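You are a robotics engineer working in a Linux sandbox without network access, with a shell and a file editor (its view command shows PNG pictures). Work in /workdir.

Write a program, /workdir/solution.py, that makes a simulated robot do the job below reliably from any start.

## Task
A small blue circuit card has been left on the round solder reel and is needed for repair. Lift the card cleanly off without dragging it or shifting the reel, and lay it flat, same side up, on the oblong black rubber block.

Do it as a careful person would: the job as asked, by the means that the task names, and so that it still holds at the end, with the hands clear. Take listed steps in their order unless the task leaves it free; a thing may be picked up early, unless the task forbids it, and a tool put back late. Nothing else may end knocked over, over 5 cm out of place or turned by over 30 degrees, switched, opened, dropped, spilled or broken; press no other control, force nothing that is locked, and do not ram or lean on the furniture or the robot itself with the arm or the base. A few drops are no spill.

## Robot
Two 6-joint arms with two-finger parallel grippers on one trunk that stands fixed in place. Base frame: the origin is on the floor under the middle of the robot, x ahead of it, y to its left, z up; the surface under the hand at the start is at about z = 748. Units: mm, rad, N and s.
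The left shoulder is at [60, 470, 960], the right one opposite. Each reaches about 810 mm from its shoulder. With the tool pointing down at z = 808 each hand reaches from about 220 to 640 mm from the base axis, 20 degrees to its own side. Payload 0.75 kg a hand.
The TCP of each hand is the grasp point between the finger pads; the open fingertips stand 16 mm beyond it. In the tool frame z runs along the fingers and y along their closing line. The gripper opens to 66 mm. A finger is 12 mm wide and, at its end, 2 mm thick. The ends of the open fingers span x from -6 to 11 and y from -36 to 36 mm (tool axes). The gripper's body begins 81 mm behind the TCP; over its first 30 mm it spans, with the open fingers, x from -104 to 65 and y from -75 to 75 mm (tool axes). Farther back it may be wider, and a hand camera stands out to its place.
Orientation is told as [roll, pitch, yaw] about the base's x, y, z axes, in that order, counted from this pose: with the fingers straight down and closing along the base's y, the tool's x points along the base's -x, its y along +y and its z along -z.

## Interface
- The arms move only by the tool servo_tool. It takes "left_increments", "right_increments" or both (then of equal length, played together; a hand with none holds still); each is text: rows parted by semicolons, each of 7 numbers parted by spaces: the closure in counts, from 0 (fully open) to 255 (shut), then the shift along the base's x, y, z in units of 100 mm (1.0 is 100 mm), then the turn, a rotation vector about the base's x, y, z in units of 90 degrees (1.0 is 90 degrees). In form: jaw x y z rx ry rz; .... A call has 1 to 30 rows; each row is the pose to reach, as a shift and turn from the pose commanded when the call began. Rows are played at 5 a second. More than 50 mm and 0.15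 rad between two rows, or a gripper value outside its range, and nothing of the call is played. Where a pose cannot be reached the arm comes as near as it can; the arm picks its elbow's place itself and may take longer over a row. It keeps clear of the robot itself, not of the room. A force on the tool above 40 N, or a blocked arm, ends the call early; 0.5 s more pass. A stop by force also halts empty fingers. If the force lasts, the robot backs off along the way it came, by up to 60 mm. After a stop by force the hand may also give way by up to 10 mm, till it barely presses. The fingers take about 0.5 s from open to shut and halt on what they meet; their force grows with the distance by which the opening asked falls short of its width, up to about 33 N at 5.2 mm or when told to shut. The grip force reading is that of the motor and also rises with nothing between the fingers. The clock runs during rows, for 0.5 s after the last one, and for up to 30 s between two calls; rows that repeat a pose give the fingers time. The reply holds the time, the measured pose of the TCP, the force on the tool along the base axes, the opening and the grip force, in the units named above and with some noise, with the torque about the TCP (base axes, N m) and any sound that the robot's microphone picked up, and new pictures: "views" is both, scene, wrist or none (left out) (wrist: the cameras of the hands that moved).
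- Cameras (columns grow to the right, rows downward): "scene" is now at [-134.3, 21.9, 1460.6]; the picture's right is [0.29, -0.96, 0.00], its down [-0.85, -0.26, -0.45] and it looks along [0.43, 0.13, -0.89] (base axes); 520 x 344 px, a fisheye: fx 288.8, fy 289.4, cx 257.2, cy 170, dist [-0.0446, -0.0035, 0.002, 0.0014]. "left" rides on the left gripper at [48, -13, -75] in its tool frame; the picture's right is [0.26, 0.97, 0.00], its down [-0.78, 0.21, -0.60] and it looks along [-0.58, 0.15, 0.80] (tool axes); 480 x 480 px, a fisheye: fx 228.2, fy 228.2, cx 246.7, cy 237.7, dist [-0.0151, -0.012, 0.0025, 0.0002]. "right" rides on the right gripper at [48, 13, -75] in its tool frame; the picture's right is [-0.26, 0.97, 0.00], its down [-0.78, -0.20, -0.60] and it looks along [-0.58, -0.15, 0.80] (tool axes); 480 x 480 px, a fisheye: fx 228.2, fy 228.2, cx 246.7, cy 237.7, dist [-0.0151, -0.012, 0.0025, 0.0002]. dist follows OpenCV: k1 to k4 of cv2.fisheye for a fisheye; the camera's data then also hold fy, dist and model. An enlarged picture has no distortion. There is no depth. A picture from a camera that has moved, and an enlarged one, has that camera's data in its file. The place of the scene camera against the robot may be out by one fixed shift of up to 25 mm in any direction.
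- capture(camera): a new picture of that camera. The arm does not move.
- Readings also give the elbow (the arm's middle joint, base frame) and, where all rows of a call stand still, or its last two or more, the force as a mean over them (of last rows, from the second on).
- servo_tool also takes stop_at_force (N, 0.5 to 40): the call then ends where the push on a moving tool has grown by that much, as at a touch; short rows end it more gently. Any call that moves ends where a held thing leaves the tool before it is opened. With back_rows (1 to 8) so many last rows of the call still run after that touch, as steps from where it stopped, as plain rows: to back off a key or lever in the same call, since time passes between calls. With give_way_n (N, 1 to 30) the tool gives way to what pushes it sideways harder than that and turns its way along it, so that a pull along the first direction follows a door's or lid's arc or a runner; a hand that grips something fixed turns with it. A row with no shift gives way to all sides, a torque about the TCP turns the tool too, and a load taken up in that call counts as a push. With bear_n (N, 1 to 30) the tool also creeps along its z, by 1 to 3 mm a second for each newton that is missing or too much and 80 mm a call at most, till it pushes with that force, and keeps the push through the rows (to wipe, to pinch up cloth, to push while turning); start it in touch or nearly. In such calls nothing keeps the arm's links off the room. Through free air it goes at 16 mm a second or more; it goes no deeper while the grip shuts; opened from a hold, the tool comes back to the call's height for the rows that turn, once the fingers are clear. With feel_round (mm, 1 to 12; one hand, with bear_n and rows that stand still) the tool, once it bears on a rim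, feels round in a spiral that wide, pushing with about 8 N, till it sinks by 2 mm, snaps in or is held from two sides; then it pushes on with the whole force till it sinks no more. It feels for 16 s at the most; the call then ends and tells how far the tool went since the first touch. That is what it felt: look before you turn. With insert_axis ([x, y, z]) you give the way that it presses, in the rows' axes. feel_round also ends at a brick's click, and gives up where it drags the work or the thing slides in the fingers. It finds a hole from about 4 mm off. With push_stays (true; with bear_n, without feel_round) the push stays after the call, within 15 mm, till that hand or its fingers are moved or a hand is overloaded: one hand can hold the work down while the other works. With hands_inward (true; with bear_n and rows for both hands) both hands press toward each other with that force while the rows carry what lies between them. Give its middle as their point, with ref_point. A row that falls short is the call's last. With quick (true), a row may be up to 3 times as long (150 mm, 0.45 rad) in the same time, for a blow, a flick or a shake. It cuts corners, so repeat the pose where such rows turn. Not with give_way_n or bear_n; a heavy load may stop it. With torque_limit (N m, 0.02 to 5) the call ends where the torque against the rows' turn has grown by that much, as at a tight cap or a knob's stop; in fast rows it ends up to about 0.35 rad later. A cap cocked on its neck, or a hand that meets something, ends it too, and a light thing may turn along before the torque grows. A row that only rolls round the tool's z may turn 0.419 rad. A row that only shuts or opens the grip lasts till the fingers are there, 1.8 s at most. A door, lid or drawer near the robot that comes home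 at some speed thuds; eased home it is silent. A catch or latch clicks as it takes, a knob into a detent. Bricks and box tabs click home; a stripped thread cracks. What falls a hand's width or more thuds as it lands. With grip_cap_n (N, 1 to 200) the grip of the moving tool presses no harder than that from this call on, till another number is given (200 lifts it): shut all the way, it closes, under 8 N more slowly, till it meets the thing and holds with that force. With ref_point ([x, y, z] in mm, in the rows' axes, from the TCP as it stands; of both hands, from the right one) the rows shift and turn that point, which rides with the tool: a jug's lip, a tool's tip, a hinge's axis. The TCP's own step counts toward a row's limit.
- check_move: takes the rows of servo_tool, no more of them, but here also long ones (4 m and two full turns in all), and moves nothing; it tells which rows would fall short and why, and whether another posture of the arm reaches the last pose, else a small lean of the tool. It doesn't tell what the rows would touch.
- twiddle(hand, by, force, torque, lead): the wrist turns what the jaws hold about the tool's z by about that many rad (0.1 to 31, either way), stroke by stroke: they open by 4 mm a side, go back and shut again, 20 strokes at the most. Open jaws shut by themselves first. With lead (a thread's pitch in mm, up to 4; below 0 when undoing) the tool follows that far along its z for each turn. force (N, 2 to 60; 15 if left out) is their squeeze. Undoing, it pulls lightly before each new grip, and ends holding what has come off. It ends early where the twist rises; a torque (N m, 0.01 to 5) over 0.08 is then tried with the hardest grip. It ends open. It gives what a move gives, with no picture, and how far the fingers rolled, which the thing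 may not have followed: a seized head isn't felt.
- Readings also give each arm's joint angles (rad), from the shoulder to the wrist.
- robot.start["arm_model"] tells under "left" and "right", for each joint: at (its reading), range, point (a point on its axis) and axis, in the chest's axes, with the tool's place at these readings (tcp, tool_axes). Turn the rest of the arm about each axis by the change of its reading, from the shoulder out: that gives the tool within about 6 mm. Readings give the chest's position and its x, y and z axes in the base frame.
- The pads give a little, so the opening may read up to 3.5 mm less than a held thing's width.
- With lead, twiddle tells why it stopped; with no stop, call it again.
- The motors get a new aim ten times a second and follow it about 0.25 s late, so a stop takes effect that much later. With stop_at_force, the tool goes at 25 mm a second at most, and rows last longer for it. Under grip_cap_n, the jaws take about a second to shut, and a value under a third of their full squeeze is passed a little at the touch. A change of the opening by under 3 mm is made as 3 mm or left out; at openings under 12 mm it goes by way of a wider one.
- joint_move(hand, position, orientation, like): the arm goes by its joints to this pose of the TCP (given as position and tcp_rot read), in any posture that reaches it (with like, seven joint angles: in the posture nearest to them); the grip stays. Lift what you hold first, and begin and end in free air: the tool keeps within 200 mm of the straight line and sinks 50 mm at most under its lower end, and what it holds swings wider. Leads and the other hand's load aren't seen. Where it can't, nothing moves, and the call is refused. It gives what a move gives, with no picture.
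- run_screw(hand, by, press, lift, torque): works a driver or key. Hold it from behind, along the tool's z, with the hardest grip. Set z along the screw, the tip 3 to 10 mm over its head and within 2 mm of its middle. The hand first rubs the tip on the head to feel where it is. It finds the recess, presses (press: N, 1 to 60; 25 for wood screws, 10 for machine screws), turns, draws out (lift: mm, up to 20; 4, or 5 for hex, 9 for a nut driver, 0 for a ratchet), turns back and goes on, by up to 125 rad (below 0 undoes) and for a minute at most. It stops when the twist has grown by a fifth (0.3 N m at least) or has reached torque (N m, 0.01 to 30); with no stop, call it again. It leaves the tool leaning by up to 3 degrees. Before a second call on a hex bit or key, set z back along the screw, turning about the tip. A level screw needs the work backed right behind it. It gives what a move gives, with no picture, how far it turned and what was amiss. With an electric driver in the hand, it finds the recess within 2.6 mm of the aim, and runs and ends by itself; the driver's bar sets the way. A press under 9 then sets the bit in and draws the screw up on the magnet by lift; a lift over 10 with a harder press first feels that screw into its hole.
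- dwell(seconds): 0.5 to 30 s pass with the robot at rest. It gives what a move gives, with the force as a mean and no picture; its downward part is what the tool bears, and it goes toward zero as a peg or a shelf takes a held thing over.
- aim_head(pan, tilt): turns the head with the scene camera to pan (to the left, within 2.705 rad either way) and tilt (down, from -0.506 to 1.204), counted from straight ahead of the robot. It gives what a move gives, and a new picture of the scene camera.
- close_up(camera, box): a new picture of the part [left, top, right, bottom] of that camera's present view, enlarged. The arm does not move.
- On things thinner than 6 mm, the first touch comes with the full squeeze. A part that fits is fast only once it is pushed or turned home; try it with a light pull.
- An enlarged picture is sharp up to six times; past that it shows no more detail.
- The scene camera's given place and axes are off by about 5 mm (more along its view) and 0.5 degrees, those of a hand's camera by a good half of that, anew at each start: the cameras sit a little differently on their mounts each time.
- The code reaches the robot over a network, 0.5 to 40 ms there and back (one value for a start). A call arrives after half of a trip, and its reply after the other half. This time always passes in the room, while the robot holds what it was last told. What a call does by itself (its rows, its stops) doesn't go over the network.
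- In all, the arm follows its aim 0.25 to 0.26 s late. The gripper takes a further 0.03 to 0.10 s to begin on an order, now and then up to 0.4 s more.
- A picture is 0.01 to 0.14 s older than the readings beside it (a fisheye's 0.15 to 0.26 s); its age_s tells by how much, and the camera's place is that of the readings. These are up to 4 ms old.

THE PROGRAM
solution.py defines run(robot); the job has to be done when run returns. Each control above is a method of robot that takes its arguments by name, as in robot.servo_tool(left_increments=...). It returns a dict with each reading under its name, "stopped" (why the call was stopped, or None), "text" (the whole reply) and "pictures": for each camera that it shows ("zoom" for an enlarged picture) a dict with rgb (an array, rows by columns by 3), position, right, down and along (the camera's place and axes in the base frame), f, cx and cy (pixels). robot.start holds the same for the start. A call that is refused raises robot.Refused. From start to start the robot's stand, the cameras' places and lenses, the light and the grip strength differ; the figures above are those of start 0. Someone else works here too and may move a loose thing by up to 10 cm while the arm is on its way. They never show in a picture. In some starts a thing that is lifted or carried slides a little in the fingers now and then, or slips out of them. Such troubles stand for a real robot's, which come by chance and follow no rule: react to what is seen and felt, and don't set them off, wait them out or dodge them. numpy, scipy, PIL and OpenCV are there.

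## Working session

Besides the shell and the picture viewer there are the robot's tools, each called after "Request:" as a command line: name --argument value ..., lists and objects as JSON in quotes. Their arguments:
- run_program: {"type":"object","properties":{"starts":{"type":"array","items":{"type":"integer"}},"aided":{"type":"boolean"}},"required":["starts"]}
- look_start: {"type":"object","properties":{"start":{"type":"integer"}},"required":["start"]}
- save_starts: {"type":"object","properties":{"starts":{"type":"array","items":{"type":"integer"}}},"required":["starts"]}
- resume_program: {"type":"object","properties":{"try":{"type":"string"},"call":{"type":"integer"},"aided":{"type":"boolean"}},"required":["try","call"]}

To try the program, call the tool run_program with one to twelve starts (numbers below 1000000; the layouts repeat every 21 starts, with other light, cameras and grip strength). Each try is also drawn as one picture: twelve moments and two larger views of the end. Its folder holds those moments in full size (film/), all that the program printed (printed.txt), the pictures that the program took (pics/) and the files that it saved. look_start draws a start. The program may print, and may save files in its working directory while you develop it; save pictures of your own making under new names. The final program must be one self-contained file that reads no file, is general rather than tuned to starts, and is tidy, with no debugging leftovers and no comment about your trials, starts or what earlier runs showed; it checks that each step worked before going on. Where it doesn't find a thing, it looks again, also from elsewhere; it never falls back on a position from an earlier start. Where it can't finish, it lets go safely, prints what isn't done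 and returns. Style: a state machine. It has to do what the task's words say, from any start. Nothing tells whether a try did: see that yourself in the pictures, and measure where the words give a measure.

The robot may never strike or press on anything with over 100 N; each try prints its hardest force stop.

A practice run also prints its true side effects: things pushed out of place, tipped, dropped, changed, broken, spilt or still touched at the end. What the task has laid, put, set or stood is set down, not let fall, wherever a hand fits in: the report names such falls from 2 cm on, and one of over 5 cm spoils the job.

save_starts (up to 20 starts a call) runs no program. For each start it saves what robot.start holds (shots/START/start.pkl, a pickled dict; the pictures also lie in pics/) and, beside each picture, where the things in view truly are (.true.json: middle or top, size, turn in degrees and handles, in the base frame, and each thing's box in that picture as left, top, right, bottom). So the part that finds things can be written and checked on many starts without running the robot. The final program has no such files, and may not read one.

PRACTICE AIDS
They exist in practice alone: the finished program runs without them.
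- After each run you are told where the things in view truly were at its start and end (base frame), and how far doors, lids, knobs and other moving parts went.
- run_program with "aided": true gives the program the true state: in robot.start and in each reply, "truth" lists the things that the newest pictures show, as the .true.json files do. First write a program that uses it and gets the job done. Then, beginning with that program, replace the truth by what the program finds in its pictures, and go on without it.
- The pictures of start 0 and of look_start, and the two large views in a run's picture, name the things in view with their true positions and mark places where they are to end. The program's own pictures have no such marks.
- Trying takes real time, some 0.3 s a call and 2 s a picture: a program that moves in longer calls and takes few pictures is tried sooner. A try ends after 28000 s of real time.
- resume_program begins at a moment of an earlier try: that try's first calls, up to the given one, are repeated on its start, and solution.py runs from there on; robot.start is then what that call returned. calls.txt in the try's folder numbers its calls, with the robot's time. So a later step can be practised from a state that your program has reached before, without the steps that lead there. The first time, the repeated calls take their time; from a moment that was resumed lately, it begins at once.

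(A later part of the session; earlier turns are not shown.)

View /workdir/v/a.png

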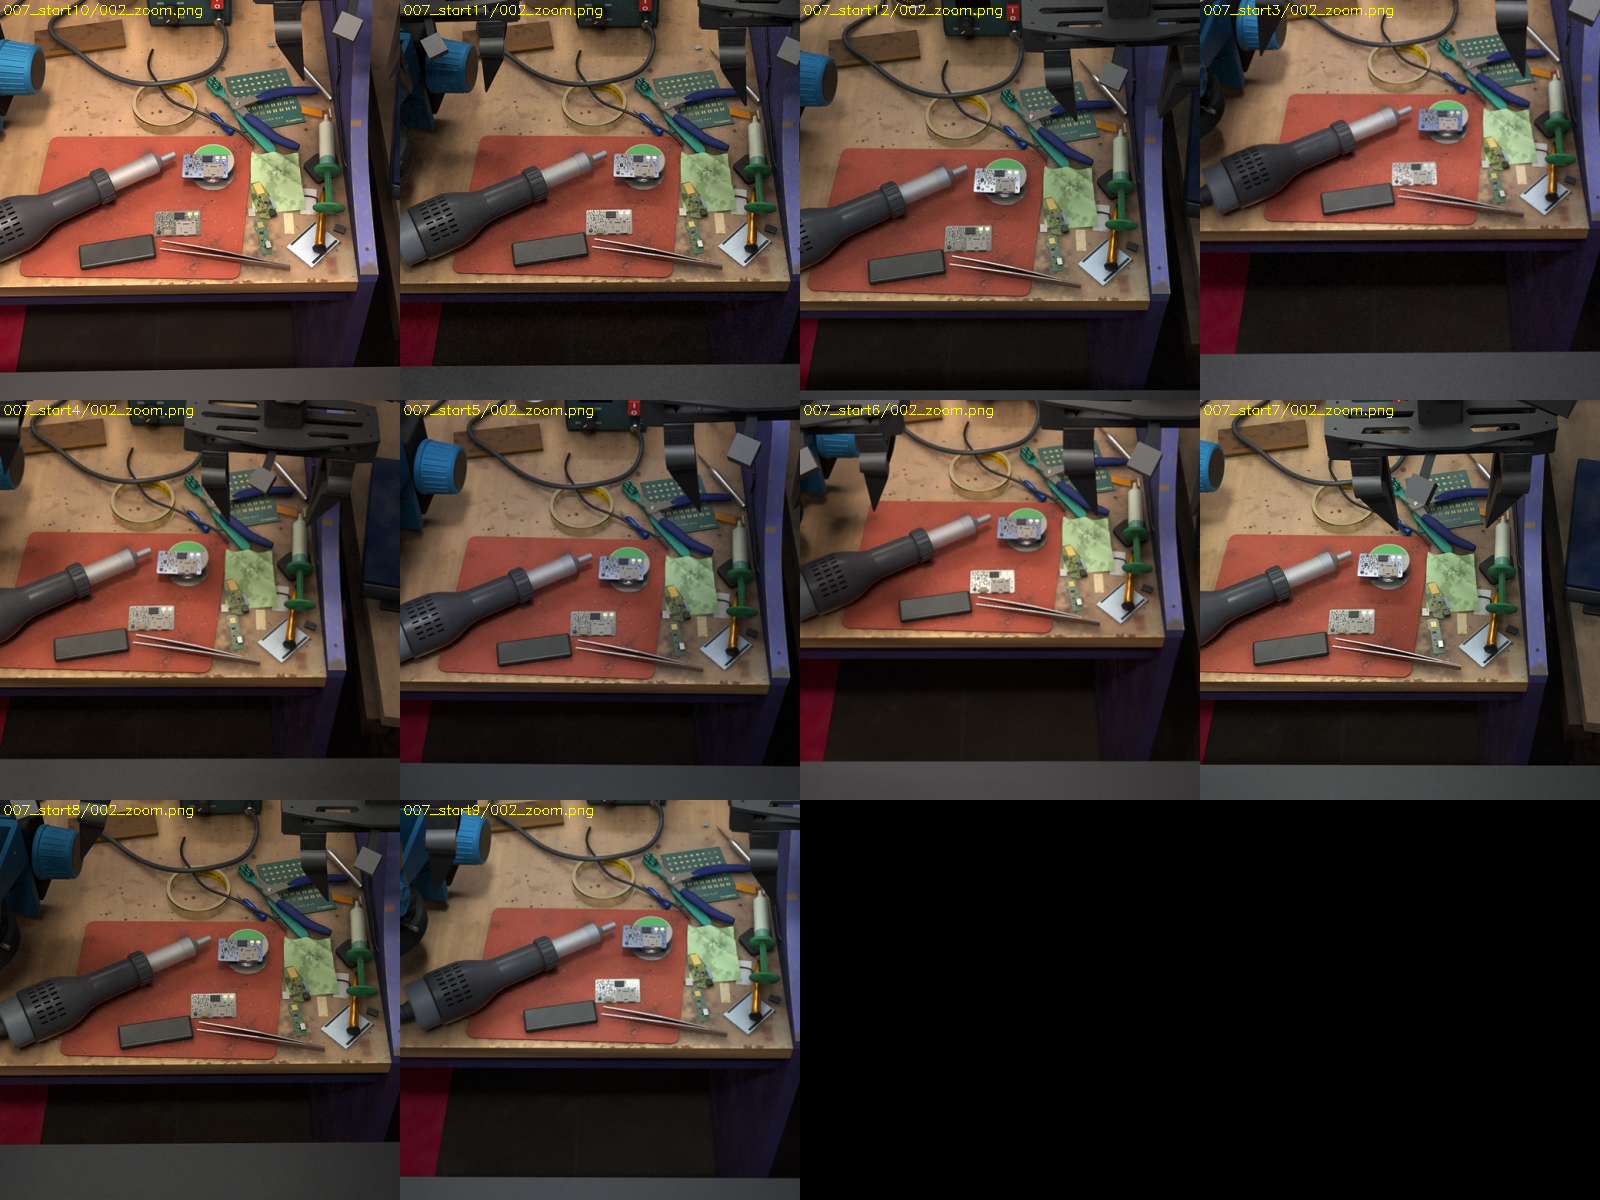

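View /workdir/v/b.png

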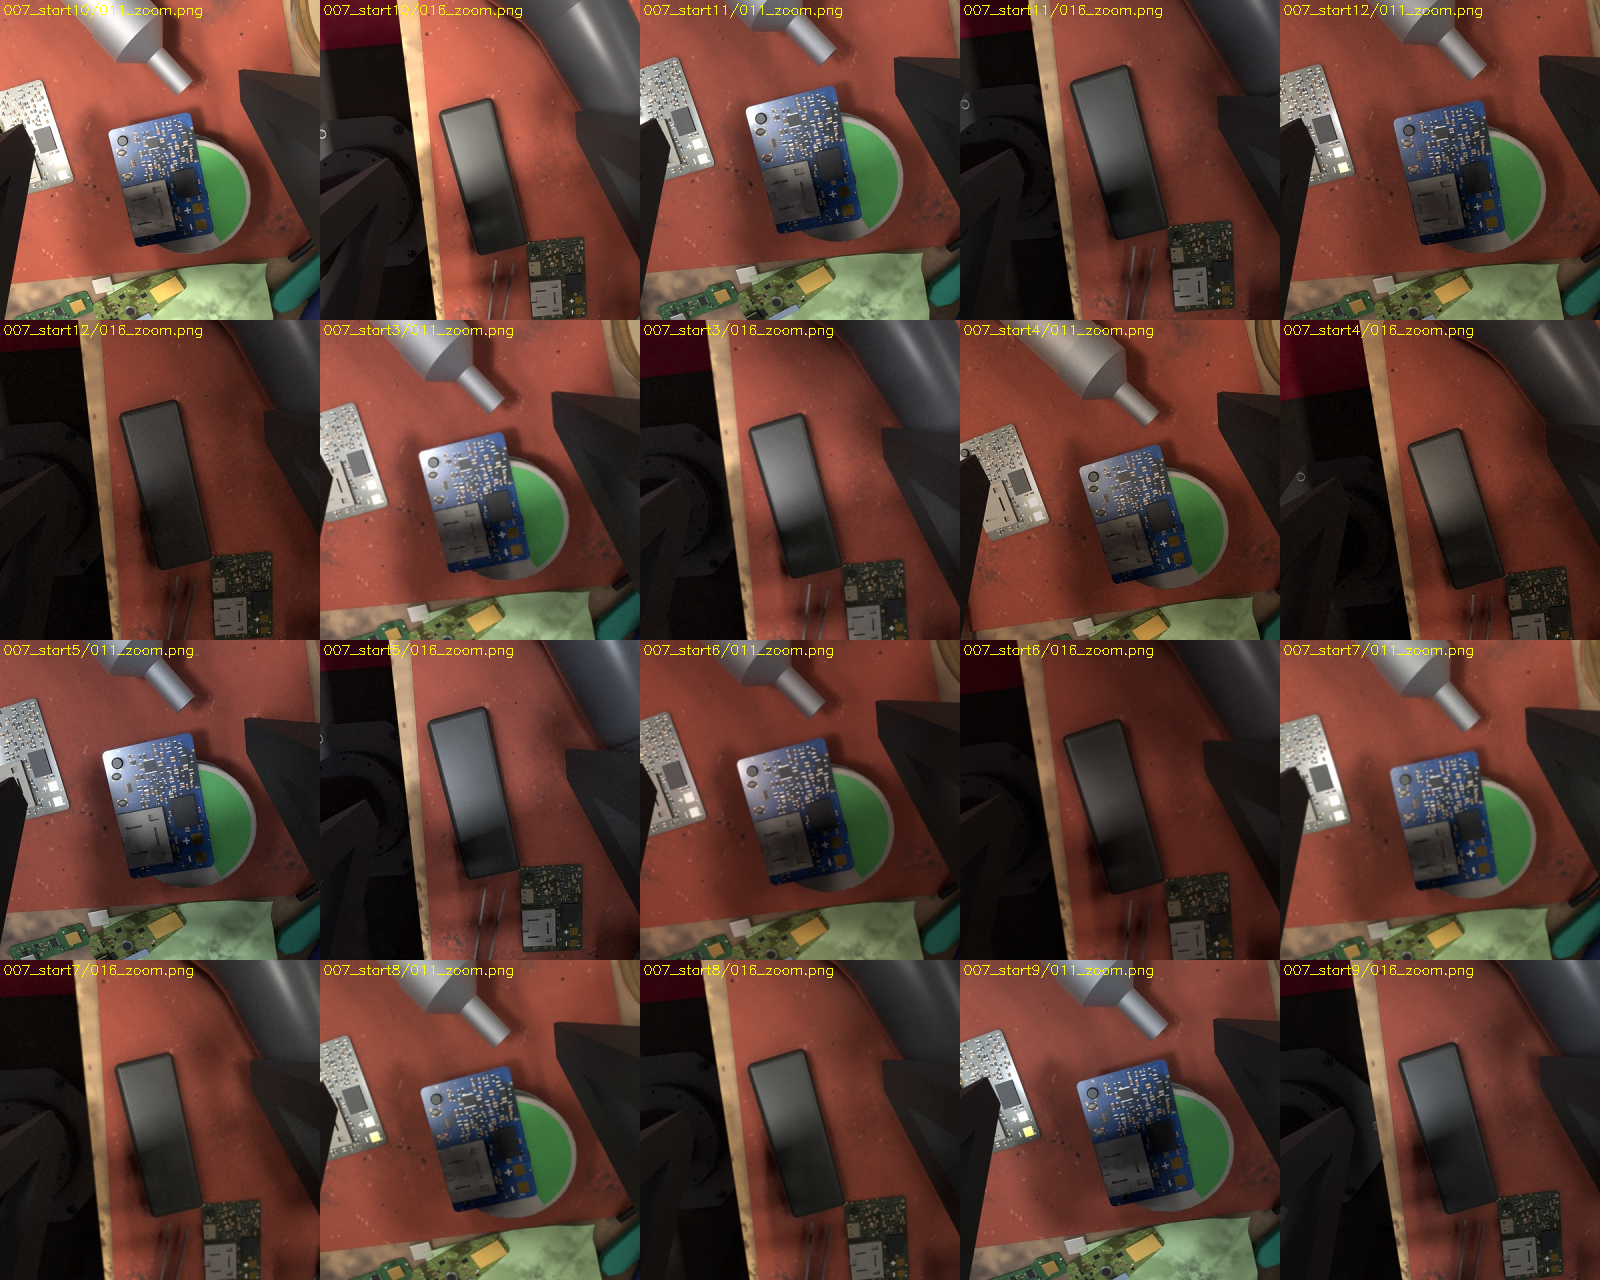

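```bash
cd /workdir && cat > vis.py <<'E'
import numpy as np, cv2
from dataclasses import dataclass
from scipy.optimize import least_squares
from scipy.spatial.transform import Rotation
UP=np.array([0.,0.,1.])
DOWN_POSE=np.diag([-1.,1.,-1.])
def unit(v): return v/np.linalg.norm(v,axis=-1,keepdims=True)
def turn(w): return Rotation.from_rotvec(w).as_matrix()
def turn_of(R): return Rotation.from_matrix(R).as_rotvec()

@dataclass
class Pose:
    R: np.ndarray
    p: np.ndarray
    def __matmul__(s,o): return Pose(s.R@o.R,s.R@o.p+s.p)
    def __call__(s,x): return np.asarray(x,float)@s.R.T+s.p
    def inv(s): return Pose(s.R.T,-s.R.T@s.p)
    def nudged(s,x): return Pose(s.R@turn(x[3:6]),s.p+x[:3])
def flat(p,yaw): return Pose(turn(UP*yaw),np.array(p,float))
def tool_pose(r,hand='right'): return Pose(Rotation.from_euler('xyz',r[hand+'_tcp_rot']).as_matrix()@DOWN_POSE,np.array(r[hand+'_position'],float))

@dataclass
class Slab:
    length: float
    width: float
    thickness: float
    rounding: float
    corner: float
CARD=Slab(49,32,1,0,2.5)
BLOCK=Slab(78,28,8,2,4)

class View:
    def __init__(s,pic,shift=0):
        s.rgb=pic['rgb'].astype(np.float32)
        U,_,V=np.linalg.svd(np.array([pic['right'],pic['down'],pic['along']],float).T)
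        s.pose=Pose(U@V,np.array(pic['position'],float)+shift)
        s.f=np.array([pic['f'],pic.get('fy',pic['f'])]); s.c=np.array([pic['cx'],pic['cy']])
        s.dist=pic['dist'] if pic.get('model')=='fisheye' else None
        s.hidden=np.zeros(s.rgb.shape[:2],np.uint8)
    def project(s,P):
        c=s.pose.inv()(P)
        if s.dist is None: return s.c+s.f*c[...,:2]/np.maximum(c[...,2:],1e-3)
        r=np.hypot(c[...,0],c[...,1]); t=np.arctan2(r,c[...,2])
        d=t*(1+sum(k*t**(2*i+2) for i,k in enumerate(s.dist)))/np.maximum(r,1e-9)
        return s.c+s.f*c[...,:2]*d[...,None]
    def sample(s,uv):
        uv=np.clip(uv,-1e4,1e4).astype(np.float32)
        rgb=cv2.remap(s.rgb,uv,None,cv2.INTER_LINEAR,borderMode=cv2.BORDER_REPLICATE)
        hid=cv2.remap(s.hidden,uv,None,cv2.INTER_NEAREST,borderValue=1)
        return rgb,hid==0
def blueness(c): return (c[...,2]-c[...,:2].max(-1))/(c.max(-1)+15)
def redness(c): return (c[...,0]-c[...,1:].max(-1))/(c.max(-1)+15)
def greenness(c): return (c[...,1]-np.maximum(c[...,0],c[...,2]))/(c.max(-1)+15)
def greyness(c): return -(c.max(-1)-c.min(-1))/(c.max(-1)+15)
def darkness(c): return -0.5*np.log(c.max(-1)+15)

def slab_outline(slab,eye,step=1.0):
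    pts,outs,side=[],[],[]
    half=np.array([slab.length,slab.width])/2; r=slab.rounding
    for k,(axis,sign) in enumerate(((0,1),(0,-1),(1,1),(1,-1))):
        out=np.eye(3)[axis]*sign; along=np.eye(3)[1-axis]; span=half[1-axis]-slab.corner
        z=-r if eye@out<half[axis]-r else r-slab.thickness
        base=out*(half[axis]-r)+UP*z
        m=unit(np.cross(along,eye-base)); m=m*np.sign(m@out)
        t=np.linspace(-span,span,int(2*span/step)+1)
        pts.append(base+r*m+t[:,None]*along); outs.append(np.tile([m,along],(len(t),1,1))); side+= [k]*len(t)
    o=np.concatenate(outs)
    return np.concatenate(pts),o[:,0],o[:,1],np.array(side)

def find_edges(view,P,out,along,reach,feature,least):
    uv=view.project(P); t=view.project(P+along)-uv
    scale=np.median(np.linalg.norm(t,axis=1)); t=unit(t)
    n=np.stack([-t[:,1],t[:,0]],1); n*=np.sign(((view.project(P+out)-uv)*n).sum(1))[:,None]
    w=max(2.0,0.55*scale); h=0.5; k=int(round(w/h))
    m=int(np.ceil(max(reach*scale,1.5)/h)); o=np.arange(-m-2*k,m+2*k+1)*h
    grid=uv[:,None]+o[None,:,None]*n[:,None]
    got=[view.sample(grid+t[:,None]*a*scale) for a in (-0.33,0,0.33)]
    rgb=np.mean([g[0] for g in got],0); seen=got[1][1]
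    f=feature(cv2.blur(rgb,(k|1,1)))
    i=np.arange(2*k,2*k+2*m+1)
    step=(f[:,i-k]-f[:,i+k])*(seen[:,i-k]&seen[:,i+k])
    best=np.argmax(step*(1-0.3*(o[i]/o[i][-1])**2),1); rows=np.arange(len(P))
    strength=step[rows,best]; j=i[best]
    off=o[j]
    for _ in range(2):
        d=np.arange(-k,k+1)*h
        strip=np.mean([view.sample(uv[:,None]+(off[:,None]+d)[...,None]*n[:,None]+t[:,None]*a*scale)[0] for a in (-0.33,0,0.33)],0)
        inner,outer=strip[:,:2].mean(1),strip[:,-2:].mean(1)
        diff=inner-outer
        share=np.clip(((strip-outer[:,None])*diff[:,None]).sum(2)/((diff**2).sum(1)[:,None]+1),0,1)
        off=off+(share.sum(1)-len(d)/2)*h
    visible=seen[:,2*k+m-k]&seen[:,2*k+m+k]
    return uv+off[:,None]*n,n/scale,visible&(strength>least),visible

@dataclass
class Fit:
    pose: Pose
    support: np.ndarray
    seen: np.ndarray
    cov: np.ndarray
    rms: float

def fit_outline(view,outline,pose,feature,least,sigma,reaches=(3,1.5,0.8,0.6),prior=None):
    prior=prior or pose
    for reach in reaches:
        pts,out,along,side=outline(pose.inv()(view.pose.p))
        uv,n,good,visible=find_edges(view,pose(pts),out@pose.R.T,along@pose.R.T,reach,feature,least)
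        x=np.zeros(6); soft=max(0.12,reach/5)
        def miss(q): return ((view.project(q(pts))-uv)*n).sum(1)
        for _ in range(6):
            e=miss(pose); eps=np.array([.01]*3+[1e-4]*3)
            J=np.stack([(miss(pose.nudged(d))-e)/h for d,h in zip(np.diag(eps),eps)],1)
            w=good/(1+(e/soft)**2)/0.3**2
            H=J.T@(J*w[:,None])+np.diag(1/np.square(sigma))
            away=np.r_[pose.p-prior.p,turn_of(prior.R.T@pose.R)]
            pose=pose.nudged(-np.linalg.solve(H,J.T@(w*e)+away/np.square(sigma)))
    e=miss(pose); ok=good&(abs(e)<0.35)
    seen=np.bincount(side,visible)/np.bincount(side)
    support=np.bincount(side,ok)/np.maximum(np.bincount(side,visible),1)
    f=Fit(pose,support,seen,np.linalg.inv(H),np.sqrt(np.mean(e[ok]**2)) if ok.any() else 9)
    f.dbg=(uv,good,ok,view.project(pose(pts)),e,side)
    return f

def top_view(view,centre,half,px=1.0):
    t=np.arange(-half,half+px/2,px); X,Y=np.meshgrid(t,t)
    return view.sample(view.project(np.stack([X,Y,0*X],-1)+centre))

def search_slab(view,centre,half,slab,score,heights=(0,),count=4,px=1.5,yaws=np.radians(np.arange(0,180,6))):
    found=[]
    for dz in heights:
        c=view.pose.p+(centre-view.pose.p)*(centre[2]+dz-view.pose.p[2])/(centre[2]-view.pose.p[2])
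        rgb,seen=top_view(view,c,half,px/2)
        n=int(half/px)*2+1
        rgb=cv2.resize(rgb,(n,n),interpolation=cv2.INTER_AREA); seen=cv2.resize(seen.astype(np.float32),(n,n),interpolation=cv2.INTER_AREA)
        maps=np.dstack([m*seen for m in score.maps(rgb)]+[seen]).astype(np.float32); mid=(n-1)/2
        k=(2*half+px/2)/n
        a,b=slab.length/2/k,slab.width/2/k; band=max(1,int(round(3/k)))
        for yaw in yaws:
            M=cv2.getRotationMatrix2D((mid,mid),np.degrees(yaw),1); m=cv2.warpAffine(maps,M,(n,n))
            def mean(w,h,dx=0,dy=0):
                s=cv2.blur(m,(int(w)|1,int(h)|1),borderType=cv2.BORDER_CONSTANT)
                if dx or dy: s=cv2.warpAffine(s,np.float32([[1,0,-dx],[0,1,-dy]]),(n,n))
                return s
            g=band/2+0.7
            inside=mean(2*a-2,2*b-2)
            rims=[(mean(band,2*b-3,s*(a-g),0),mean(band,2*b-3,s*(a+g),0)) for s in (1,-1)]+[(mean(2*a-3,band,0,s*(b-g)),mean(2*a-3,band,0,s*(b+g))) for s in (1,-1)]
            v=score(inside,rims)
            for _ in range(2):
                y,x=np.unravel_index(np.argmax(v),v.shape)
                found.append((v[y,x],flat(c+turn(UP*yaw)@[(x-mid)*k,(y-mid)*k,0],yaw)))
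                cv2.circle(v,(int(x),int(y)),int(a),-9,-1)
    best=[]
    for v,pose in sorted(found,key=lambda f:-f[0]):
        ray=unit(pose.p-view.pose.p); d=np.linalg.norm(pose.p-view.pose.p)
        if len(best)<count and all(np.linalg.norm(ray-unit(q.p-view.pose.p))*d>slab.width/2 for _,q in best): best.append((v,pose))
    return best
def norm(m): return m[...,:-1]/(m[...,-1:]+0.05)
def steps(rims,k,cap): return np.array([np.clip(norm(i)[...,k]-norm(o)[...,k],-cap,cap)*np.minimum(i[...,-1],o[...,-1]) for i,o in rims])
class CardScore:
    def __init__(s,green=0): s.green=green
    def maps(s,rgb):
        b=blueness(rgb); return [np.clip(b,-0.4,0.15),np.clip((b-0.02)/0.2,0,1),np.clip((greenness(rgb)-0.15)/0.15,0,1)]
    def __call__(s,inside,rims):
        e=steps(rims,0,0.4)/0.4
        blue=np.minimum(inside[...,1],0.45)/0.45-np.mean([o[...,1] for _,o in rims],0)*2
        label=np.minimum(np.max([o[...,2] for _,o in rims],0),0.4)/0.4-3*inside[...,2]
        return (0.6*e.mean(0)+0.4*e.min(0)+0.6*blue+s.green*label).astype(np.float32)
class BlockScore:
    def maps(s,rgb): return [np.clip(greyness(rgb),-0.4,-0.1),(rgb.max(-1)>150)+np.clip((-greyness(rgb)-0.15)/0.15,0,1)]
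    def __call__(s,inside,rims):
        e=steps(rims,0,0.3)/0.3
        return (0.6*e.mean(0)+0.4*e.min(0)-norm(inside)[...,1]).astype(np.float32)
E
cat > t1.py <<'E'
from vis import *
import pickle,glob,time,sys
np.set_printoptions(suppress=True,linewidth=200,precision=2)
def draw(view,slab,pose,col,im):
    pts=slab_outline(slab,pose.inv()(view.pose.p))[0]
    for u in view.project(pose(pts)): cv2.circle(im,tuple(np.int32(np.round(u*8))),4,col,-1,cv2.LINE_AA,3)
CN,BN='blue spare phone board','black hard rubber block'
if __name__=='__main__':
  for d in sorted(glob.glob('runs/00[67]_*')):
    log={l[0]:l for l in pickle.load(open(d+'/log.pkl','rb'))}
    l=log['scenezoom']; v=View(l[3]['pictures']['zoom']); C=np.array(l[4][CN]['centre']); B=np.array(l[4][BN]['centre'])
    t=time.time()
    c=search_slab(v,np.array([430,20,780.]),220,CARD,CardScore(0.5),px=2)
    b=search_slab(v,np.array([430,20,770.]),220,BLOCK,BlockScore(),px=2)
    print(d[5:],'card',[(round(float(s),2),np.round(p.p-C)[:2].tolist()) for s,p in c[:3]],'block',[(round(float(s),2),np.round(p.p-B)[:2].tolist()) for s,p in b[:3]],round(time.time()-t,1))
E
python3 t1.py
```

```text
006_start1 card [(1.04, [-50.0, -188.0]), (1.04, [-11.0, -187.0]), (1.0, [21.0, -27.0])] block [(0.59, [17.0, -26.0]), (0.2, [51.0, 88.0]), (0.18, [251.0, -181.0])] 0.7
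006_start2 card [(1.03, [-38.0, -168.0]), (0.99, [4.0, -173.0]), (0.98, [-9.0, -10.0])] block [(0.76, [-15.0, -7.0]), (0.25, [188.0, -193.0]), (0.19, [19.0, 112.0])] 0.7
007_start10 card [(1.15, [15.0, -16.0]), (1.08, [-57.0, -185.0]), (1.06, [-13.0, -183.0])] block [(0.67, [5.0, -16.0]), (0.16, [78.0, 31.0]), (0.13, [38.0, 97.0])] 0.7
007_start11 card [(1.0, [-66.0, -158.0]), (0.99, [17.0, 0.0]), (0.92, [-45.0, -171.0])] block [(0.71, [7.0, 2.0]), (0.21, [43.0, 119.0]), (0.17, [84.0, 43.0])] 0.7
007_start12 card [(0.96, [-78.0, -174.0]), (0.95, [-52.0, -176.0]), (0.92, [-7.0, -8.0])] block [(0.74, [-16.0, -6.0]), (0.16, [59.0, 37.0]), (0.15, [30.0, 78.0])] 0.7
007_start3 card [(1.37, [35.0, -8.0]), (0.99, [54.0, -172.0]), (0.96, [8.0, -174.0])] block [(0.8, [23.0, -7.0]), (0.21, [58.0, 118.0]), (0.19, [34.0, 117.0])] 0.7
007_start4 card [(1.07, [-51.0, -151.0]), (1.06, [-12.0, -150.0]), (0.97, [10.0, -152.0])] block [(0.6, [15.0, 15.0]), (0.16, [88.0, 60.0]), (0.14, [287.0, -115.0])] 0.7
007_start5 card [(1.38, [11.0, 17.0]), (0.91, [-62.0, -144.0]), (0.91, [-32.0, -146.0])] block [(0.74, [7.0, 18.0]), (0.19, [41.0, 135.0]), (0.16, [80.0, 60.0])] 0.7
007_start6 card [(1.18, [23.0, 16.0]), (1.02, [-50.0, -150.0]), (1.01, [-9.0, -148.0])] block [(0.74, [13.0, 18.0]), (0.21, [51.0, 135.0]), (0.19, [-67.0, 71.0])] 0.7
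007_start7 card [(0.98, [19.0, 14.0]), (0.97, [-57.0, -152.0]), (0.97, [-30.0, -155.0])] block [(0.76, [11.0, 14.0]), (0.17, [241.0, -73.0]), (0.16, [85.0, 60.0])] 0.7
007_start8 card [(1.08, [39.0, -6.0]), (1.03, [-44.0, -164.0]), (0.99, [33.0, -180.0])] block [(0.73, [31.0, -3.0]), (0.21, [65.0, 113.0]), (0.2, [42.0, 116.0])] 0.7
007_start9 card [(1.27, [7.0, -12.0]), (1.03, [-78.0, -168.0]), (1.0, [17.0, -177.0])] block [(0.77, [-2.0, -8.0]), (0.27, [-81.0, 59.0]), (0.2, [-105.0, 83.0])] 0.7
```

```bash
cd /workdir && python3 - <<'E'
s=open('vis.py').read()
a=s.index('class CardScore'); b=s.index('class BlockScore')
s=s[:a]+'''class CardScore:
    def __init__(s,green=0): s.green=green
    def maps(s,rgb):
        b=blueness(rgb); light=np.log(rgb.mean(-1)+20)
        detail=np.clip(abs(light-cv2.medianBlur(light,5))/0.08,0,1)
        return [np.clip(b,-0.4,0.15),np.clip((b-0.02)/0.2,0,1),np.clip((greenness(rgb)-0.15)/0.15,0,1),detail]
    def __call__(s,inside,rims):
        e=steps(rims,0,0.4)/0.4
        blue=np.minimum(inside[...,1],0.45)/0.45-np.max([o[...,1] for _,o in rims],0)
        label=np.minimum(np.max([o[...,2] for _,o in rims],0),0.4)/0.4-3*inside[...,2]
        detail=np.minimum(inside[...,3],0.4)/0.4
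        return (0.7*e.mean(0)+0.3*e.min(0)+0.6*blue+0.4*(detail-1)+s.green*label).astype(np.float32)
'''+s[b:]
open('vis.py','w').write(s)
E
python3 t1.py | cut -c1-110
cat > t2.py <<'E'
from t1 import *
ims=[]
for d in sorted(glob.glob('runs/00[67]_*')):
    log={l[0]:l for l in pickle.load(open(d+'/log.pkl','rb'))}
    for tag in ('hover','near'):
        l=log[tag+'zoom']; v=View(l[3]['pictures']['zoom']); C=np.array(l[4][CN]['centre'])
        t=time.time()
        c=search_slab(v,C,70,CARD,CardScore(),heights=(-24,-12,0,12),count=2)
        f=fit_outline(v,lambda e:slab_outline(CARD,e),c[0][1],blueness,0.06,[5,5,15,.08,.08,.1])
        n=f.pose.R[:,2]; Rc=Rotation.align_vectors([UP],[n])[0].as_matrix()
        alt=v.pose.p+Rc@(f.pose.p-v.pose.p)
        print(d[9:],tag,[round(float(s),2) for s,_ in c],'pos',f.pose.p-C,'lev',alt-C,'tilt',np.degrees(n[:2]),'yaw %.1f'%np.degrees(np.arctan2(*f.pose.R[1::-1,0])),f.support,'%.3f'%f.rms)
        if tag=='near':
            im=cv2.resize(v.rgb.astype(np.uint8)[...,::-1].copy(),None,fx=1,fy=1); uv,good,ok,pr,e,side=f.dbg
            for u,g,o in zip(uv,good,ok):
                if g: cv2.circle(im,tuple(np.int32(np.round(u*8))),6,(0,255,255) if o else (255,0,255),-1,cv2.LINE_AA,3)
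            ims.append(im[100:420,100:420])
cv2.imwrite('v/a.png',np.vstack([np.hstack(ims[i:i+4]) for i in (0,4,8)]))
E
python3 t2.py
```

```text
006_start1 card [(1.03, [21.0, -27.0]), (0.97, [-18.0, -188.0]), (0.96, [-50.0, -188.0])] block [(0.59, [17.0,
006_start2 card [(1.01, [-9.0, -10.0]), (0.91, [6.0, -173.0]), (0.91, [-38.0, -167.0])] block [(0.76, [-15.0, 
007_start10 card [(1.18, [15.0, -16.0]), (0.95, [-57.0, -185.0]), (0.93, [-24.0, -185.0])] block [(0.67, [5.0,
007_start11 card [(1.02, [17.0, 0.0]), (0.88, [70.0, -15.0]), (0.87, [-67.0, -156.0])] block [(0.71, [7.0, 2.0
007_start12 card [(0.96, [-7.0, -8.0]), (0.91, [-47.0, -175.0]), (0.88, [45.0, -25.0])] block [(0.74, [-16.0, 
007_start3 card [(1.38, [35.0, -8.0]), (0.95, [55.0, -171.0]), (0.9, [87.0, -24.0])] block [(0.8, [23.0, -7.0]
007_start4 card [(0.98, [-19.0, -153.0]), (0.98, [21.0, 13.0]), (0.96, [71.0, -57.0])] block [(0.6, [15.0, 15.
007_start5 card [(1.42, [11.0, 17.0]), (0.89, [63.0, 0.0]), (0.85, [-32.0, -145.0])] block [(0.74, [7.0, 18.0]
007_start6 card [(1.2, [23.0, 16.0]), (0.95, [-18.0, -150.0]), (0.92, [-49.0, -149.0])] block [(0.74, [13.0, 1
007_start7 card [(1.01, [19.0, 14.0]), (0.92, [-21.0, -152.0]), (0.9, [-57.0, -152.0])] block [(0.76, [11.0, 1
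007_start8 card [(1.1, [41.0, -6.0]), (0.89, [90.0, -78.0]), (0.88, [-43.0, -165.0])] block [(0.73, [31.0, -3.
007_start9 card [(1.28, [7.0, -12.0]), (0.94, [23.0, -174.0]), (0.89, [60.0, -26.0])] block [(0.77, [-2.0, -8.
start1 hover [1.45, 0.84] pos [ 0.56 -7.92  6.29] lev [ 11.86 -18.83   9.59] tilt [ 4.92 -4.75] yaw 85.9 [1.   1.   0.84 1.  ] 0.081
start1 near [1.44, 0.66] pos [ 1.9  -9.14  6.07] lev [ 11.62 -18.83   9.18] tilt [ 4.62 -4.6 ] yaw 85.7 [1.   1.   1.   0.96] 0.109
start2 hover [1.44, 0.88] pos [-1.43 -5.21  3.9 ] lev [ 7.03 -6.84  3.83] tilt [ 3.68 -0.71] yaw 85.7 [1.   1.   0.93 0.98] 0.081
start2 near [1.44, 0.84] pos [-1.07 -5.12  4.23] lev [ 7.64 -6.09  3.88] tilt [ 4.01 -0.45] yaw 85.7 [1.   1.   1.   0.93] 0.078
start10 hover [1.38, 0.53] pos [ 0.07 -4.44 -5.52] lev [ 4.95 -5.94 -5.41] tilt [ 1.97 -0.61] yaw 87.8 [1.   0.96 1.   0.98] 0.066
start10 near [1.36, 0.51] pos [ 0.51 -4.59 -5.79] lev [ 5.17 -5.68 -5.83] tilt [ 2.   -0.47] yaw 87.8 [1.   1.   1.   0.91] 0.058
start11 hover [1.3, 0.76] pos [3.8  4.79 2.96] lev [0.45 1.44 3.77] tilt [-1.45 -1.45] yaw 88.8 [1.   1.   1.   0.93] 0.072
start11 near [1.27, 0.71] pos [4.06 4.23 2.93] lev [1.02 1.32 3.69] tilt [-1.4  -1.34] yaw 88.8 [1.   1.   1.   0.93] 0.055
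start12 hover [1.35, 0.87] pos [ 4.29 -0.31  3.77] lev [ 8.52 -4.34  4.53] tilt [ 1.8  -1.71] yaw 86.8 [1.   1.   1.   0.93] 0.068
start12 near [1.34, 0.9] pos [ 4.88 -0.56  3.56] lev [ 8.67 -3.41  4.04] tilt [ 1.74 -1.31] yaw 86.7 [1.   1.   1.   0.96] 0.073
start3 hover [1.32, 0.7] pos [-1.31 -3.33  0.07] lev [-3.16 -2.53  0.02] tilt [-0.79  0.34] yaw 89.0 [1.   1.   1.   0.91] 0.061
start3 near [1.31, 0.65] pos [-1.45 -3.45 -0.16] lev [-2.05 -1.76 -0.49] tilt [-0.27  0.76] yaw 89.0 [1.   1.   1.   0.93] 0.049
start4 hover [1.16, 0.55] pos [ 5.27 -9.65 -0.67] lev [ 5.15 -2.   -2.53] tilt [-0.05  3.1 ] yaw 91.8 [1.   1.   1.   0.93] 0.070
start4 near [1.06, 0.5] pos [ 4.81 -9.4  -1.15] lev [ 4.58 -1.42 -3.02] tilt [-0.1   3.44] yaw 91.9 [1.   1.   1.   0.93] 0.063
start5 hover [1.4, 0.84] pos [1.59 4.39 2.83] lev [-1.3  -0.27  3.9 ] tilt [-1.23 -2.  ] yaw 86.7 [1.   1.   1.   0.93] 0.065
start5 near [1.39, 0.72] pos [1.71 3.72 2.68] lev [-0.85 -0.22  3.6 ] tilt [-1.17 -1.81] yaw 86.7 [1.   1.   1.   0.98] 0.064
start6 hover [1.19, 0.61] pos [-0.18  1.59  2.85] lev [-1.1  -2.19  3.71] tilt [-0.4  -1.64] yaw 89.6 [1.   1.   1.   0.96] 0.060
start6 near [1.17, 0.57] pos [0.23 1.1  2.33] lev [ 0.34 -1.45  2.82] tilt [ 0.05 -1.18] yaw 89.6 [1.   1.   1.   0.93] 0.056
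start7 hover [1.35, 0.53] pos [ 1.31 -2.86  1.25] lev [ 5.7  -8.16  2.26] tilt [ 1.85 -2.23] yaw 86.5 [1. 1. 1. 1.] 0.092
start7 near [1.29, 0.55] pos [ 2.26 -2.87  1.34] lev [ 7.85 -7.6   2.15] tilt [ 2.49 -2.1 ] yaw 86.3 [1. 1. 1. 1.] 0.083
start8 hover [1.32, 0.53] pos [ 0.51 -1.46  4.04] lev [ 3.02 -6.75  5.16] tilt [ 1.09 -2.29] yaw 89.4 [1.   1.   1.   0.96] 0.065
start8 near [1.31, 0.81] pos [ 0.74 -1.98  3.8 ] lev [ 3.72 -6.62  4.74] tilt [ 1.39 -2.16] yaw 89.3 [1.   1.   1.   0.98] 0.064
start9 hover [1.41, 0.82] pos [ 6.28 -1.22  1.78] lev [10.38 -7.87  3.36] tilt [ 1.75 -2.85] yaw 90.1 [1.   1.   0.96 0.96] 0.073
start9 near [1.4, 0.82] pos [ 6.58 -1.82  1.84] lev [10.98 -7.74  3.18] tilt [ 2.04 -2.74] yaw 89.8 [1.   1.   1.   0.98] 0.067
```

View /workdir/v/a.png

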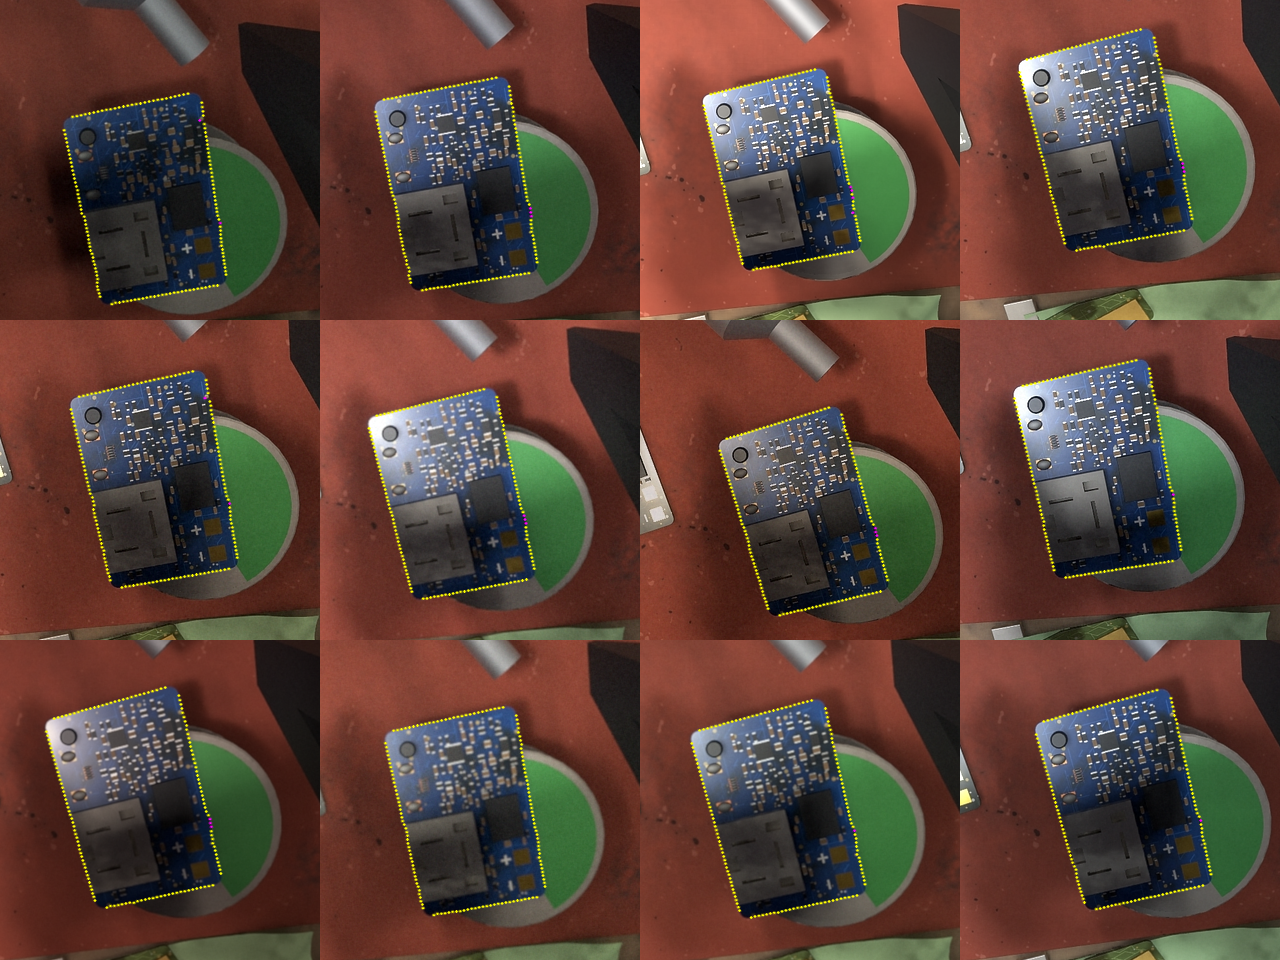

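```bash
cd /workdir && cat >> vis.py <<'E'

TIP_Z=16.0
def finger_edges(opening):
    for s in (1,-1):
        y=s*opening/2
        front,back=np.array([8,y,TIP_Z]),np.array([-2,y,TIP_Z])
        yield s,front,back
def finger_outline(opening):
    def outline(eye):
        pts,outs,alongs,side=[],[],[],[]
        for s,front,back in finger_edges(opening):
            for start,way,span,out in ((front,[-1,0,0],9,[0,-s,0]),(back,[-0.34,s*0.1,-0.94],22,[0,-s,0]),(front+[0,s*1.5,0],[0.17,s*0.42,-0.89],22,[1,0,0])):
                t=np.arange(1,span+0.1,0.5 if span<10 else 1); way=unit(np.array(way,float))
                pts.append(start+t[:,None]*way); outs+= [out]*len(t); alongs+= [way]*len(t); side+= [len(pts)-1]*len(t)
        return np.concatenate(pts),np.array(outs,float),np.array(alongs),np.array(side)
    return outline
def hide_fingers(view,tool,opening,margin=1.0):
    for s,front,back in finger_edges(opening):
        for h0 in range(0,70,10):
            pts=[c+[dx*h+np.sign(dx)*margin,s*(y0+dy*h),(margin if h==0 else 0)-h] for h in (h0,h0+10) for c,dx in ((front,0.19),(back,-0.36)) for y0,dy in ((-margin/2,0.1),(1.5+margin,0.48))]
            cv2.fillConvexPoly(view.hidden,cv2.convexHull(np.clip(view.project(tool(pts)),-3000,3000).astype(np.int32)),1)
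def fit_fingers(view,tool,opening):
    outline=finger_outline(opening); pts,out,_,_=outline(None)
    t=np.arange(-8,8.1,0.8); shifts=np.stack(np.meshgrid(t,t,t),-1).reshape(-1,3)
    def dark(d): return darkness(view.sample(view.project(tool(shifts[:,None]+(pts+d*out)[::3])))[0])
    score=np.clip(dark(-0.9)-dark(0.9),-0.3,0.3).mean(1)
    guess=Pose(tool.R,tool(shifts[np.argmax(score)]))
    return fit_outline(view,outline,guess,darkness,0.08,[5,5,5,.004,.004,.004],reaches=(1.2,0.8,0.6))
E
cat > t3.py <<'E'
from t1 import *
ims=[];tops=[]
for d in sorted(glob.glob('runs/00[67]_*')):
    log={l[0]:l for l in pickle.load(open(d+'/log.pkl','rb'))}
    s=d[9:]+' '
    for tag in ('survey','hover','near','block'):
        l=log[tag+'zoom']; v=View(l[3]['pictures']['zoom']); T=tool_pose(log[tag][3])
        f=fit_fingers(v,T,66); m=T.inv()@f.pose
        s+='%s %.2f %.2f | '%(m.p,f.support[:3].mean(),f.support[3:].mean())
        if tag=='hover': mount=m
        if tag in('hover','near'):
            C=np.array(l[4][CN]['centre']); c=search_slab(v,C,70,CARD,CardScore(),heights=(-12,0,12),count=2)
            g=fit_outline(v,lambda e:slab_outline(CARD,e),c[0][1],blueness,0.06,[5,5,15,.08,.08,.1])
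            t=np.arange(-45,45,.2);X,Y=np.meshgrid(t,t)
            if tag=='near':tops.append(v.sample(v.project(g.pose(np.stack([-Y,-X,0*X-1],-1))))[0])
    print(s)
    s='      block '
    for tag in ('survey','block'):
        l=log[tag+'zoom']; v=View(l[3]['pictures']['zoom']); T=tool_pose(log[tag][3]); hide_fingers(v,T@mount,66)
        B=np.array(l[4][BN]['centre'])+[0,0,4]
        c=search_slab(v,B,80,BLOCK,BlockScore(),heights=(-12,0,12),count=2)
        f=fit_outline(v,lambda e:slab_outline(BLOCK,e),c[0][1],greyness,0.06,[5,5,15,.08,.08,.1]); n=f.pose.R[:,2]
        s+='%s pos %s tilt %s sup %s %.2f | '%([round(float(s),2) for s,_ in c],f.pose.p-B,np.degrees(n[:2]),f.support,f.rms)
    print(s,'card tilt',np.degrees(g.pose.R[:2,2]))
    im=v.rgb.astype(np.uint8)[...,::-1].copy(); im=cv2.convertScaleAbs(im,alpha=1.6); im[v.hidden>0,0]+=60; uv,good,ok,pr,e,side=f.dbg
    for u,g,o in zip(uv,good,ok):
        if g: cv2.circle(im,tuple(np.int32(np.round(u*8))),6,(0,255,255) if o else (255,0,255),-1,cv2.LINE_AA,3)
    ims.append(im)
cv2.imwrite('v/a.png',np.vstack([np.hstack(ims[:3]),cv2.resize(np.hstack([tops[0],tops[2],tops[6]])[...,::-1],(1440,480)).astype(np.uint8)]))
E
python3 t3.py
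```

```text
start1 [-2.73 -1.57  0.56] 0.89 0.68 | [-2.73 -1.52  0.56] 1.00 0.98 | [-2.9  -1.63  0.48] 1.00 0.67 | [-6.37 -0.47  7.61] 0.67 0.23 | 
      block [0.77, 0.21] pos [-2.86 -3.8  14.89] tilt [-3.71 -5.72] sup [0.48 1.   1.   1.  ] 0.06 | [0.78, 0.22] pos [ 1.08 -9.32  5.52] tilt [ 6.18 -2.05] sup [1.   1.   0.89 1.  ] 0.10 |  card tilt [ 4.62 -4.6 ]
start2 [ 0.74 -0.45 -2.55] 0.94 0.58 | [ 0.52 -0.31 -2.2 ] 1.00 0.97 | [ 0.82 -0.49 -2.38] 1.00 1.00 | [-3.51  1.82  7.6 ] 0.50 0.18 | 
      block [0.78, 0.19] pos [-3.55 -3.78  4.96] tilt [-1.6  -2.23] sup [0.62 1.   1.   1.  ] 0.08 | [0.84, 0.22] pos [-0.55 -6.99  3.59] tilt [3.68 1.71] sup [1.  1.  0.7 1. ] 0.07 |  card tilt [ 4.01 -0.45]
start10 [-3.35 -0.09  5.94] 0.85 0.64 | [-3.59  0.31  5.87] 1.00 1.00 | [-3.49  0.24  5.81] 1.00 0.94 | [ 2.27 -2.08 -4.98] 0.73 0.17 | 
      block [0.42, 0.05] pos [ -5.06  -4.54 -10.81] tilt [-11.22  -9.1 ] sup [0.43 1.   0.54 0.65] 0.16 | [0.66, 0.08] pos [ 0.96 -5.85 -6.32] tilt [-4.44 -1.55] sup [1.   0.62 1.   1.  ] 0.08 |  card tilt [ 2.   -0.47]
start11 [ 3.32  2.04 -1.16] 0.95 0.52 | [ 3.17  2.08 -0.67] 1.00 1.00 | [ 3.12  2.23 -1.05] 1.00 1.00 | [0.71 3.34 3.59] 0.67 0.43 | 
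      block [0.81, 0.18] pos [ 1.93  6.81 -0.32] tilt [-4.63 -4.69] sup [1.   1.   1.   0.99] 0.10 | [0.79, 0.19] pos [2.32 5.84 2.72] tilt [-0.22 -2.07] sup [1. 1. 1. 1.] 0.04 |  card tilt [-1.4  -1.34]
start12 [ 2.52  3.82 -0.67] 0.97 0.61 | [ 2.51  3.61 -0.68] 1.00 1.00 | [ 2.8   3.78 -0.43] 1.00 1.00 | [-1.04  5.65  7.31] 0.67 0.24 | 
      block [0.74, 0.14] pos [2.72 2.24 3.01] tilt [-1.67 -4.71] sup [1. 1. 1. 1.] 0.10 | [0.7, 0.11] pos [4.05 0.33 3.07] tilt [2.26 0.28] sup [1.   1.   0.66 1.  ] 0.08 |  card tilt [ 1.74 -1.31]
start3 [-0.13 -2.41 -1.37] 0.86 0.24 | [ 0.26 -2.47 -2.7 ] 1.00 1.00 | [ 0.14 -2.65 -2.59] 1.00 0.67 | [-2.25 -1.62  3.53] 0.67 0.16 | 
      block [0.75, 0.12] pos [ -7.39  -6.06 -13.22] tilt [-14.09 -15.18] sup [1.   0.43 0.52 1.  ] 0.12 | [0.69, 0.15] pos [-0.45 -4.65 -1.84] tilt [1.32 0.94] sup [1.   1.   0.96 1.  ] 0.08 |  card tilt [-0.27  0.76]
start4 [-0.09  2.48 -2.28] 0.91 0.25 | [ 0.54  1.96 -4.47] 1.00 1.00 | [ 0.76  1.95 -4.56] 1.00 0.89 | [-3.49  3.49  3.66] 0.67 0.15 | 
      block [0.55, 0.2] pos [ -0.35 -17.74  -9.92] tilt [-4.79 -0.33] sup [1. 1. 1. 1.] 0.10 | [0.44, 0.09] pos [  7.05 -11.73  -2.76] tilt [-3.53  3.71] sup [1. 1. 1. 1.] 0.10 |  card tilt [-0.1   3.44]
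start5 [-0.5   0.24 -0.39] 0.89 0.48 | [-0.05  0.17 -0.59] 1.00 0.98 | [-0.41  0.42 -0.56] 1.00 0.94 | [-2.94  1.24  4.75] 0.67 0.16 | 
      block [0.74, 0.18] pos [1.89 8.54 1.08] tilt [-7.73 -4.57] sup [0.52 1.   1.   1.  ] 0.09 | [0.77, 0.21] pos [0.49 6.23 3.11] tilt [-0.18 -2.61] sup [1. 1. 1. 1.] 0.07 |  card tilt [-1.17 -1.81]
start6 [ 3.44 -1.46 -0.23] 0.91 0.33 | [ 3.16 -1.23 -0.61] 1.00 1.00 | [ 2.93 -0.6  -0.28] 1.00 0.67 | [ 4.12 -1.75 -2.83] 0.82 0.03 | 
      block [0.73, 0.14] pos [-6.48  0.79 -1.62] tilt [-15.39  -6.22] sup [0.33 1.   1.   1.  ] 0.09 | [0.67, 0.2] pos [-0.52  0.12  1.83] tilt [ 2.11 -1.28] sup [1. 1. 1. 1.] 0.07 |  card tilt [ 0.05 -1.18]
start7 [1.44 1.45 1.66] 0.95 0.59 | [1.07 1.46 1.34] 1.00 1.00 | [1.04 1.6  1.73] 1.00 1.00 | [ 6.12 -1.14 -8.51] 0.67 0.08 | 
      block [0.72, 0.14] pos [-4.52  2.92 -3.97] tilt [-7.97 -5.59] sup [0.38 1.   1.   0.99] 0.10 | [0.67, 0.11] pos [ 1.65 -4.09 -0.1 ] tilt [4.91 0.15] sup [1.   1.   0.92 1.  ] 0.12 |  card tilt [ 2.49 -2.1 ]
start8 [-0.76 -1.15  6.93] 0.76 0.08 | [ 1.79 -2.34  0.09] 1.00 1.00 | [ 1.86 -2.39  0.14] 1.00 0.67 | [ 0.67 -2.12  2.93] 0.67 0.18 | 
      block [0.8, 0.15] pos [-8.73 -1.89 -2.16] tilt [-12.6  -16.95] sup [0.9  0.48 0.54 1.  ] 0.14 | [0.77, 0.2] pos [-0.32 -3.18  1.89] tilt [0.58 0.13] sup [1.   1.   0.61 1.  ] 0.09 |  card tilt [ 1.39 -2.16]
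start9 [-0.02  3.24  3.46] 0.97 0.67 | [-0.07  3.27  3.47] 1.00 1.00 | [0.14 3.17 3.37] 1.00 1.00 | [-1.42  3.7   5.79] 0.67 0.37 | 
      block [0.71, 0.19] pos [-0.57 -1.23  4.61] tilt [-5.73 -4.9 ] sup [0.43 1.   1.   1.  ] 0.07 | [0.81, 0.22] pos [ 5.61 -1.94  1.68] tilt [ 2.46 -0.74] sup [1.   1.   0.63 1.  ] 0.07 |  card tilt [ 2.04 -2.74]
```

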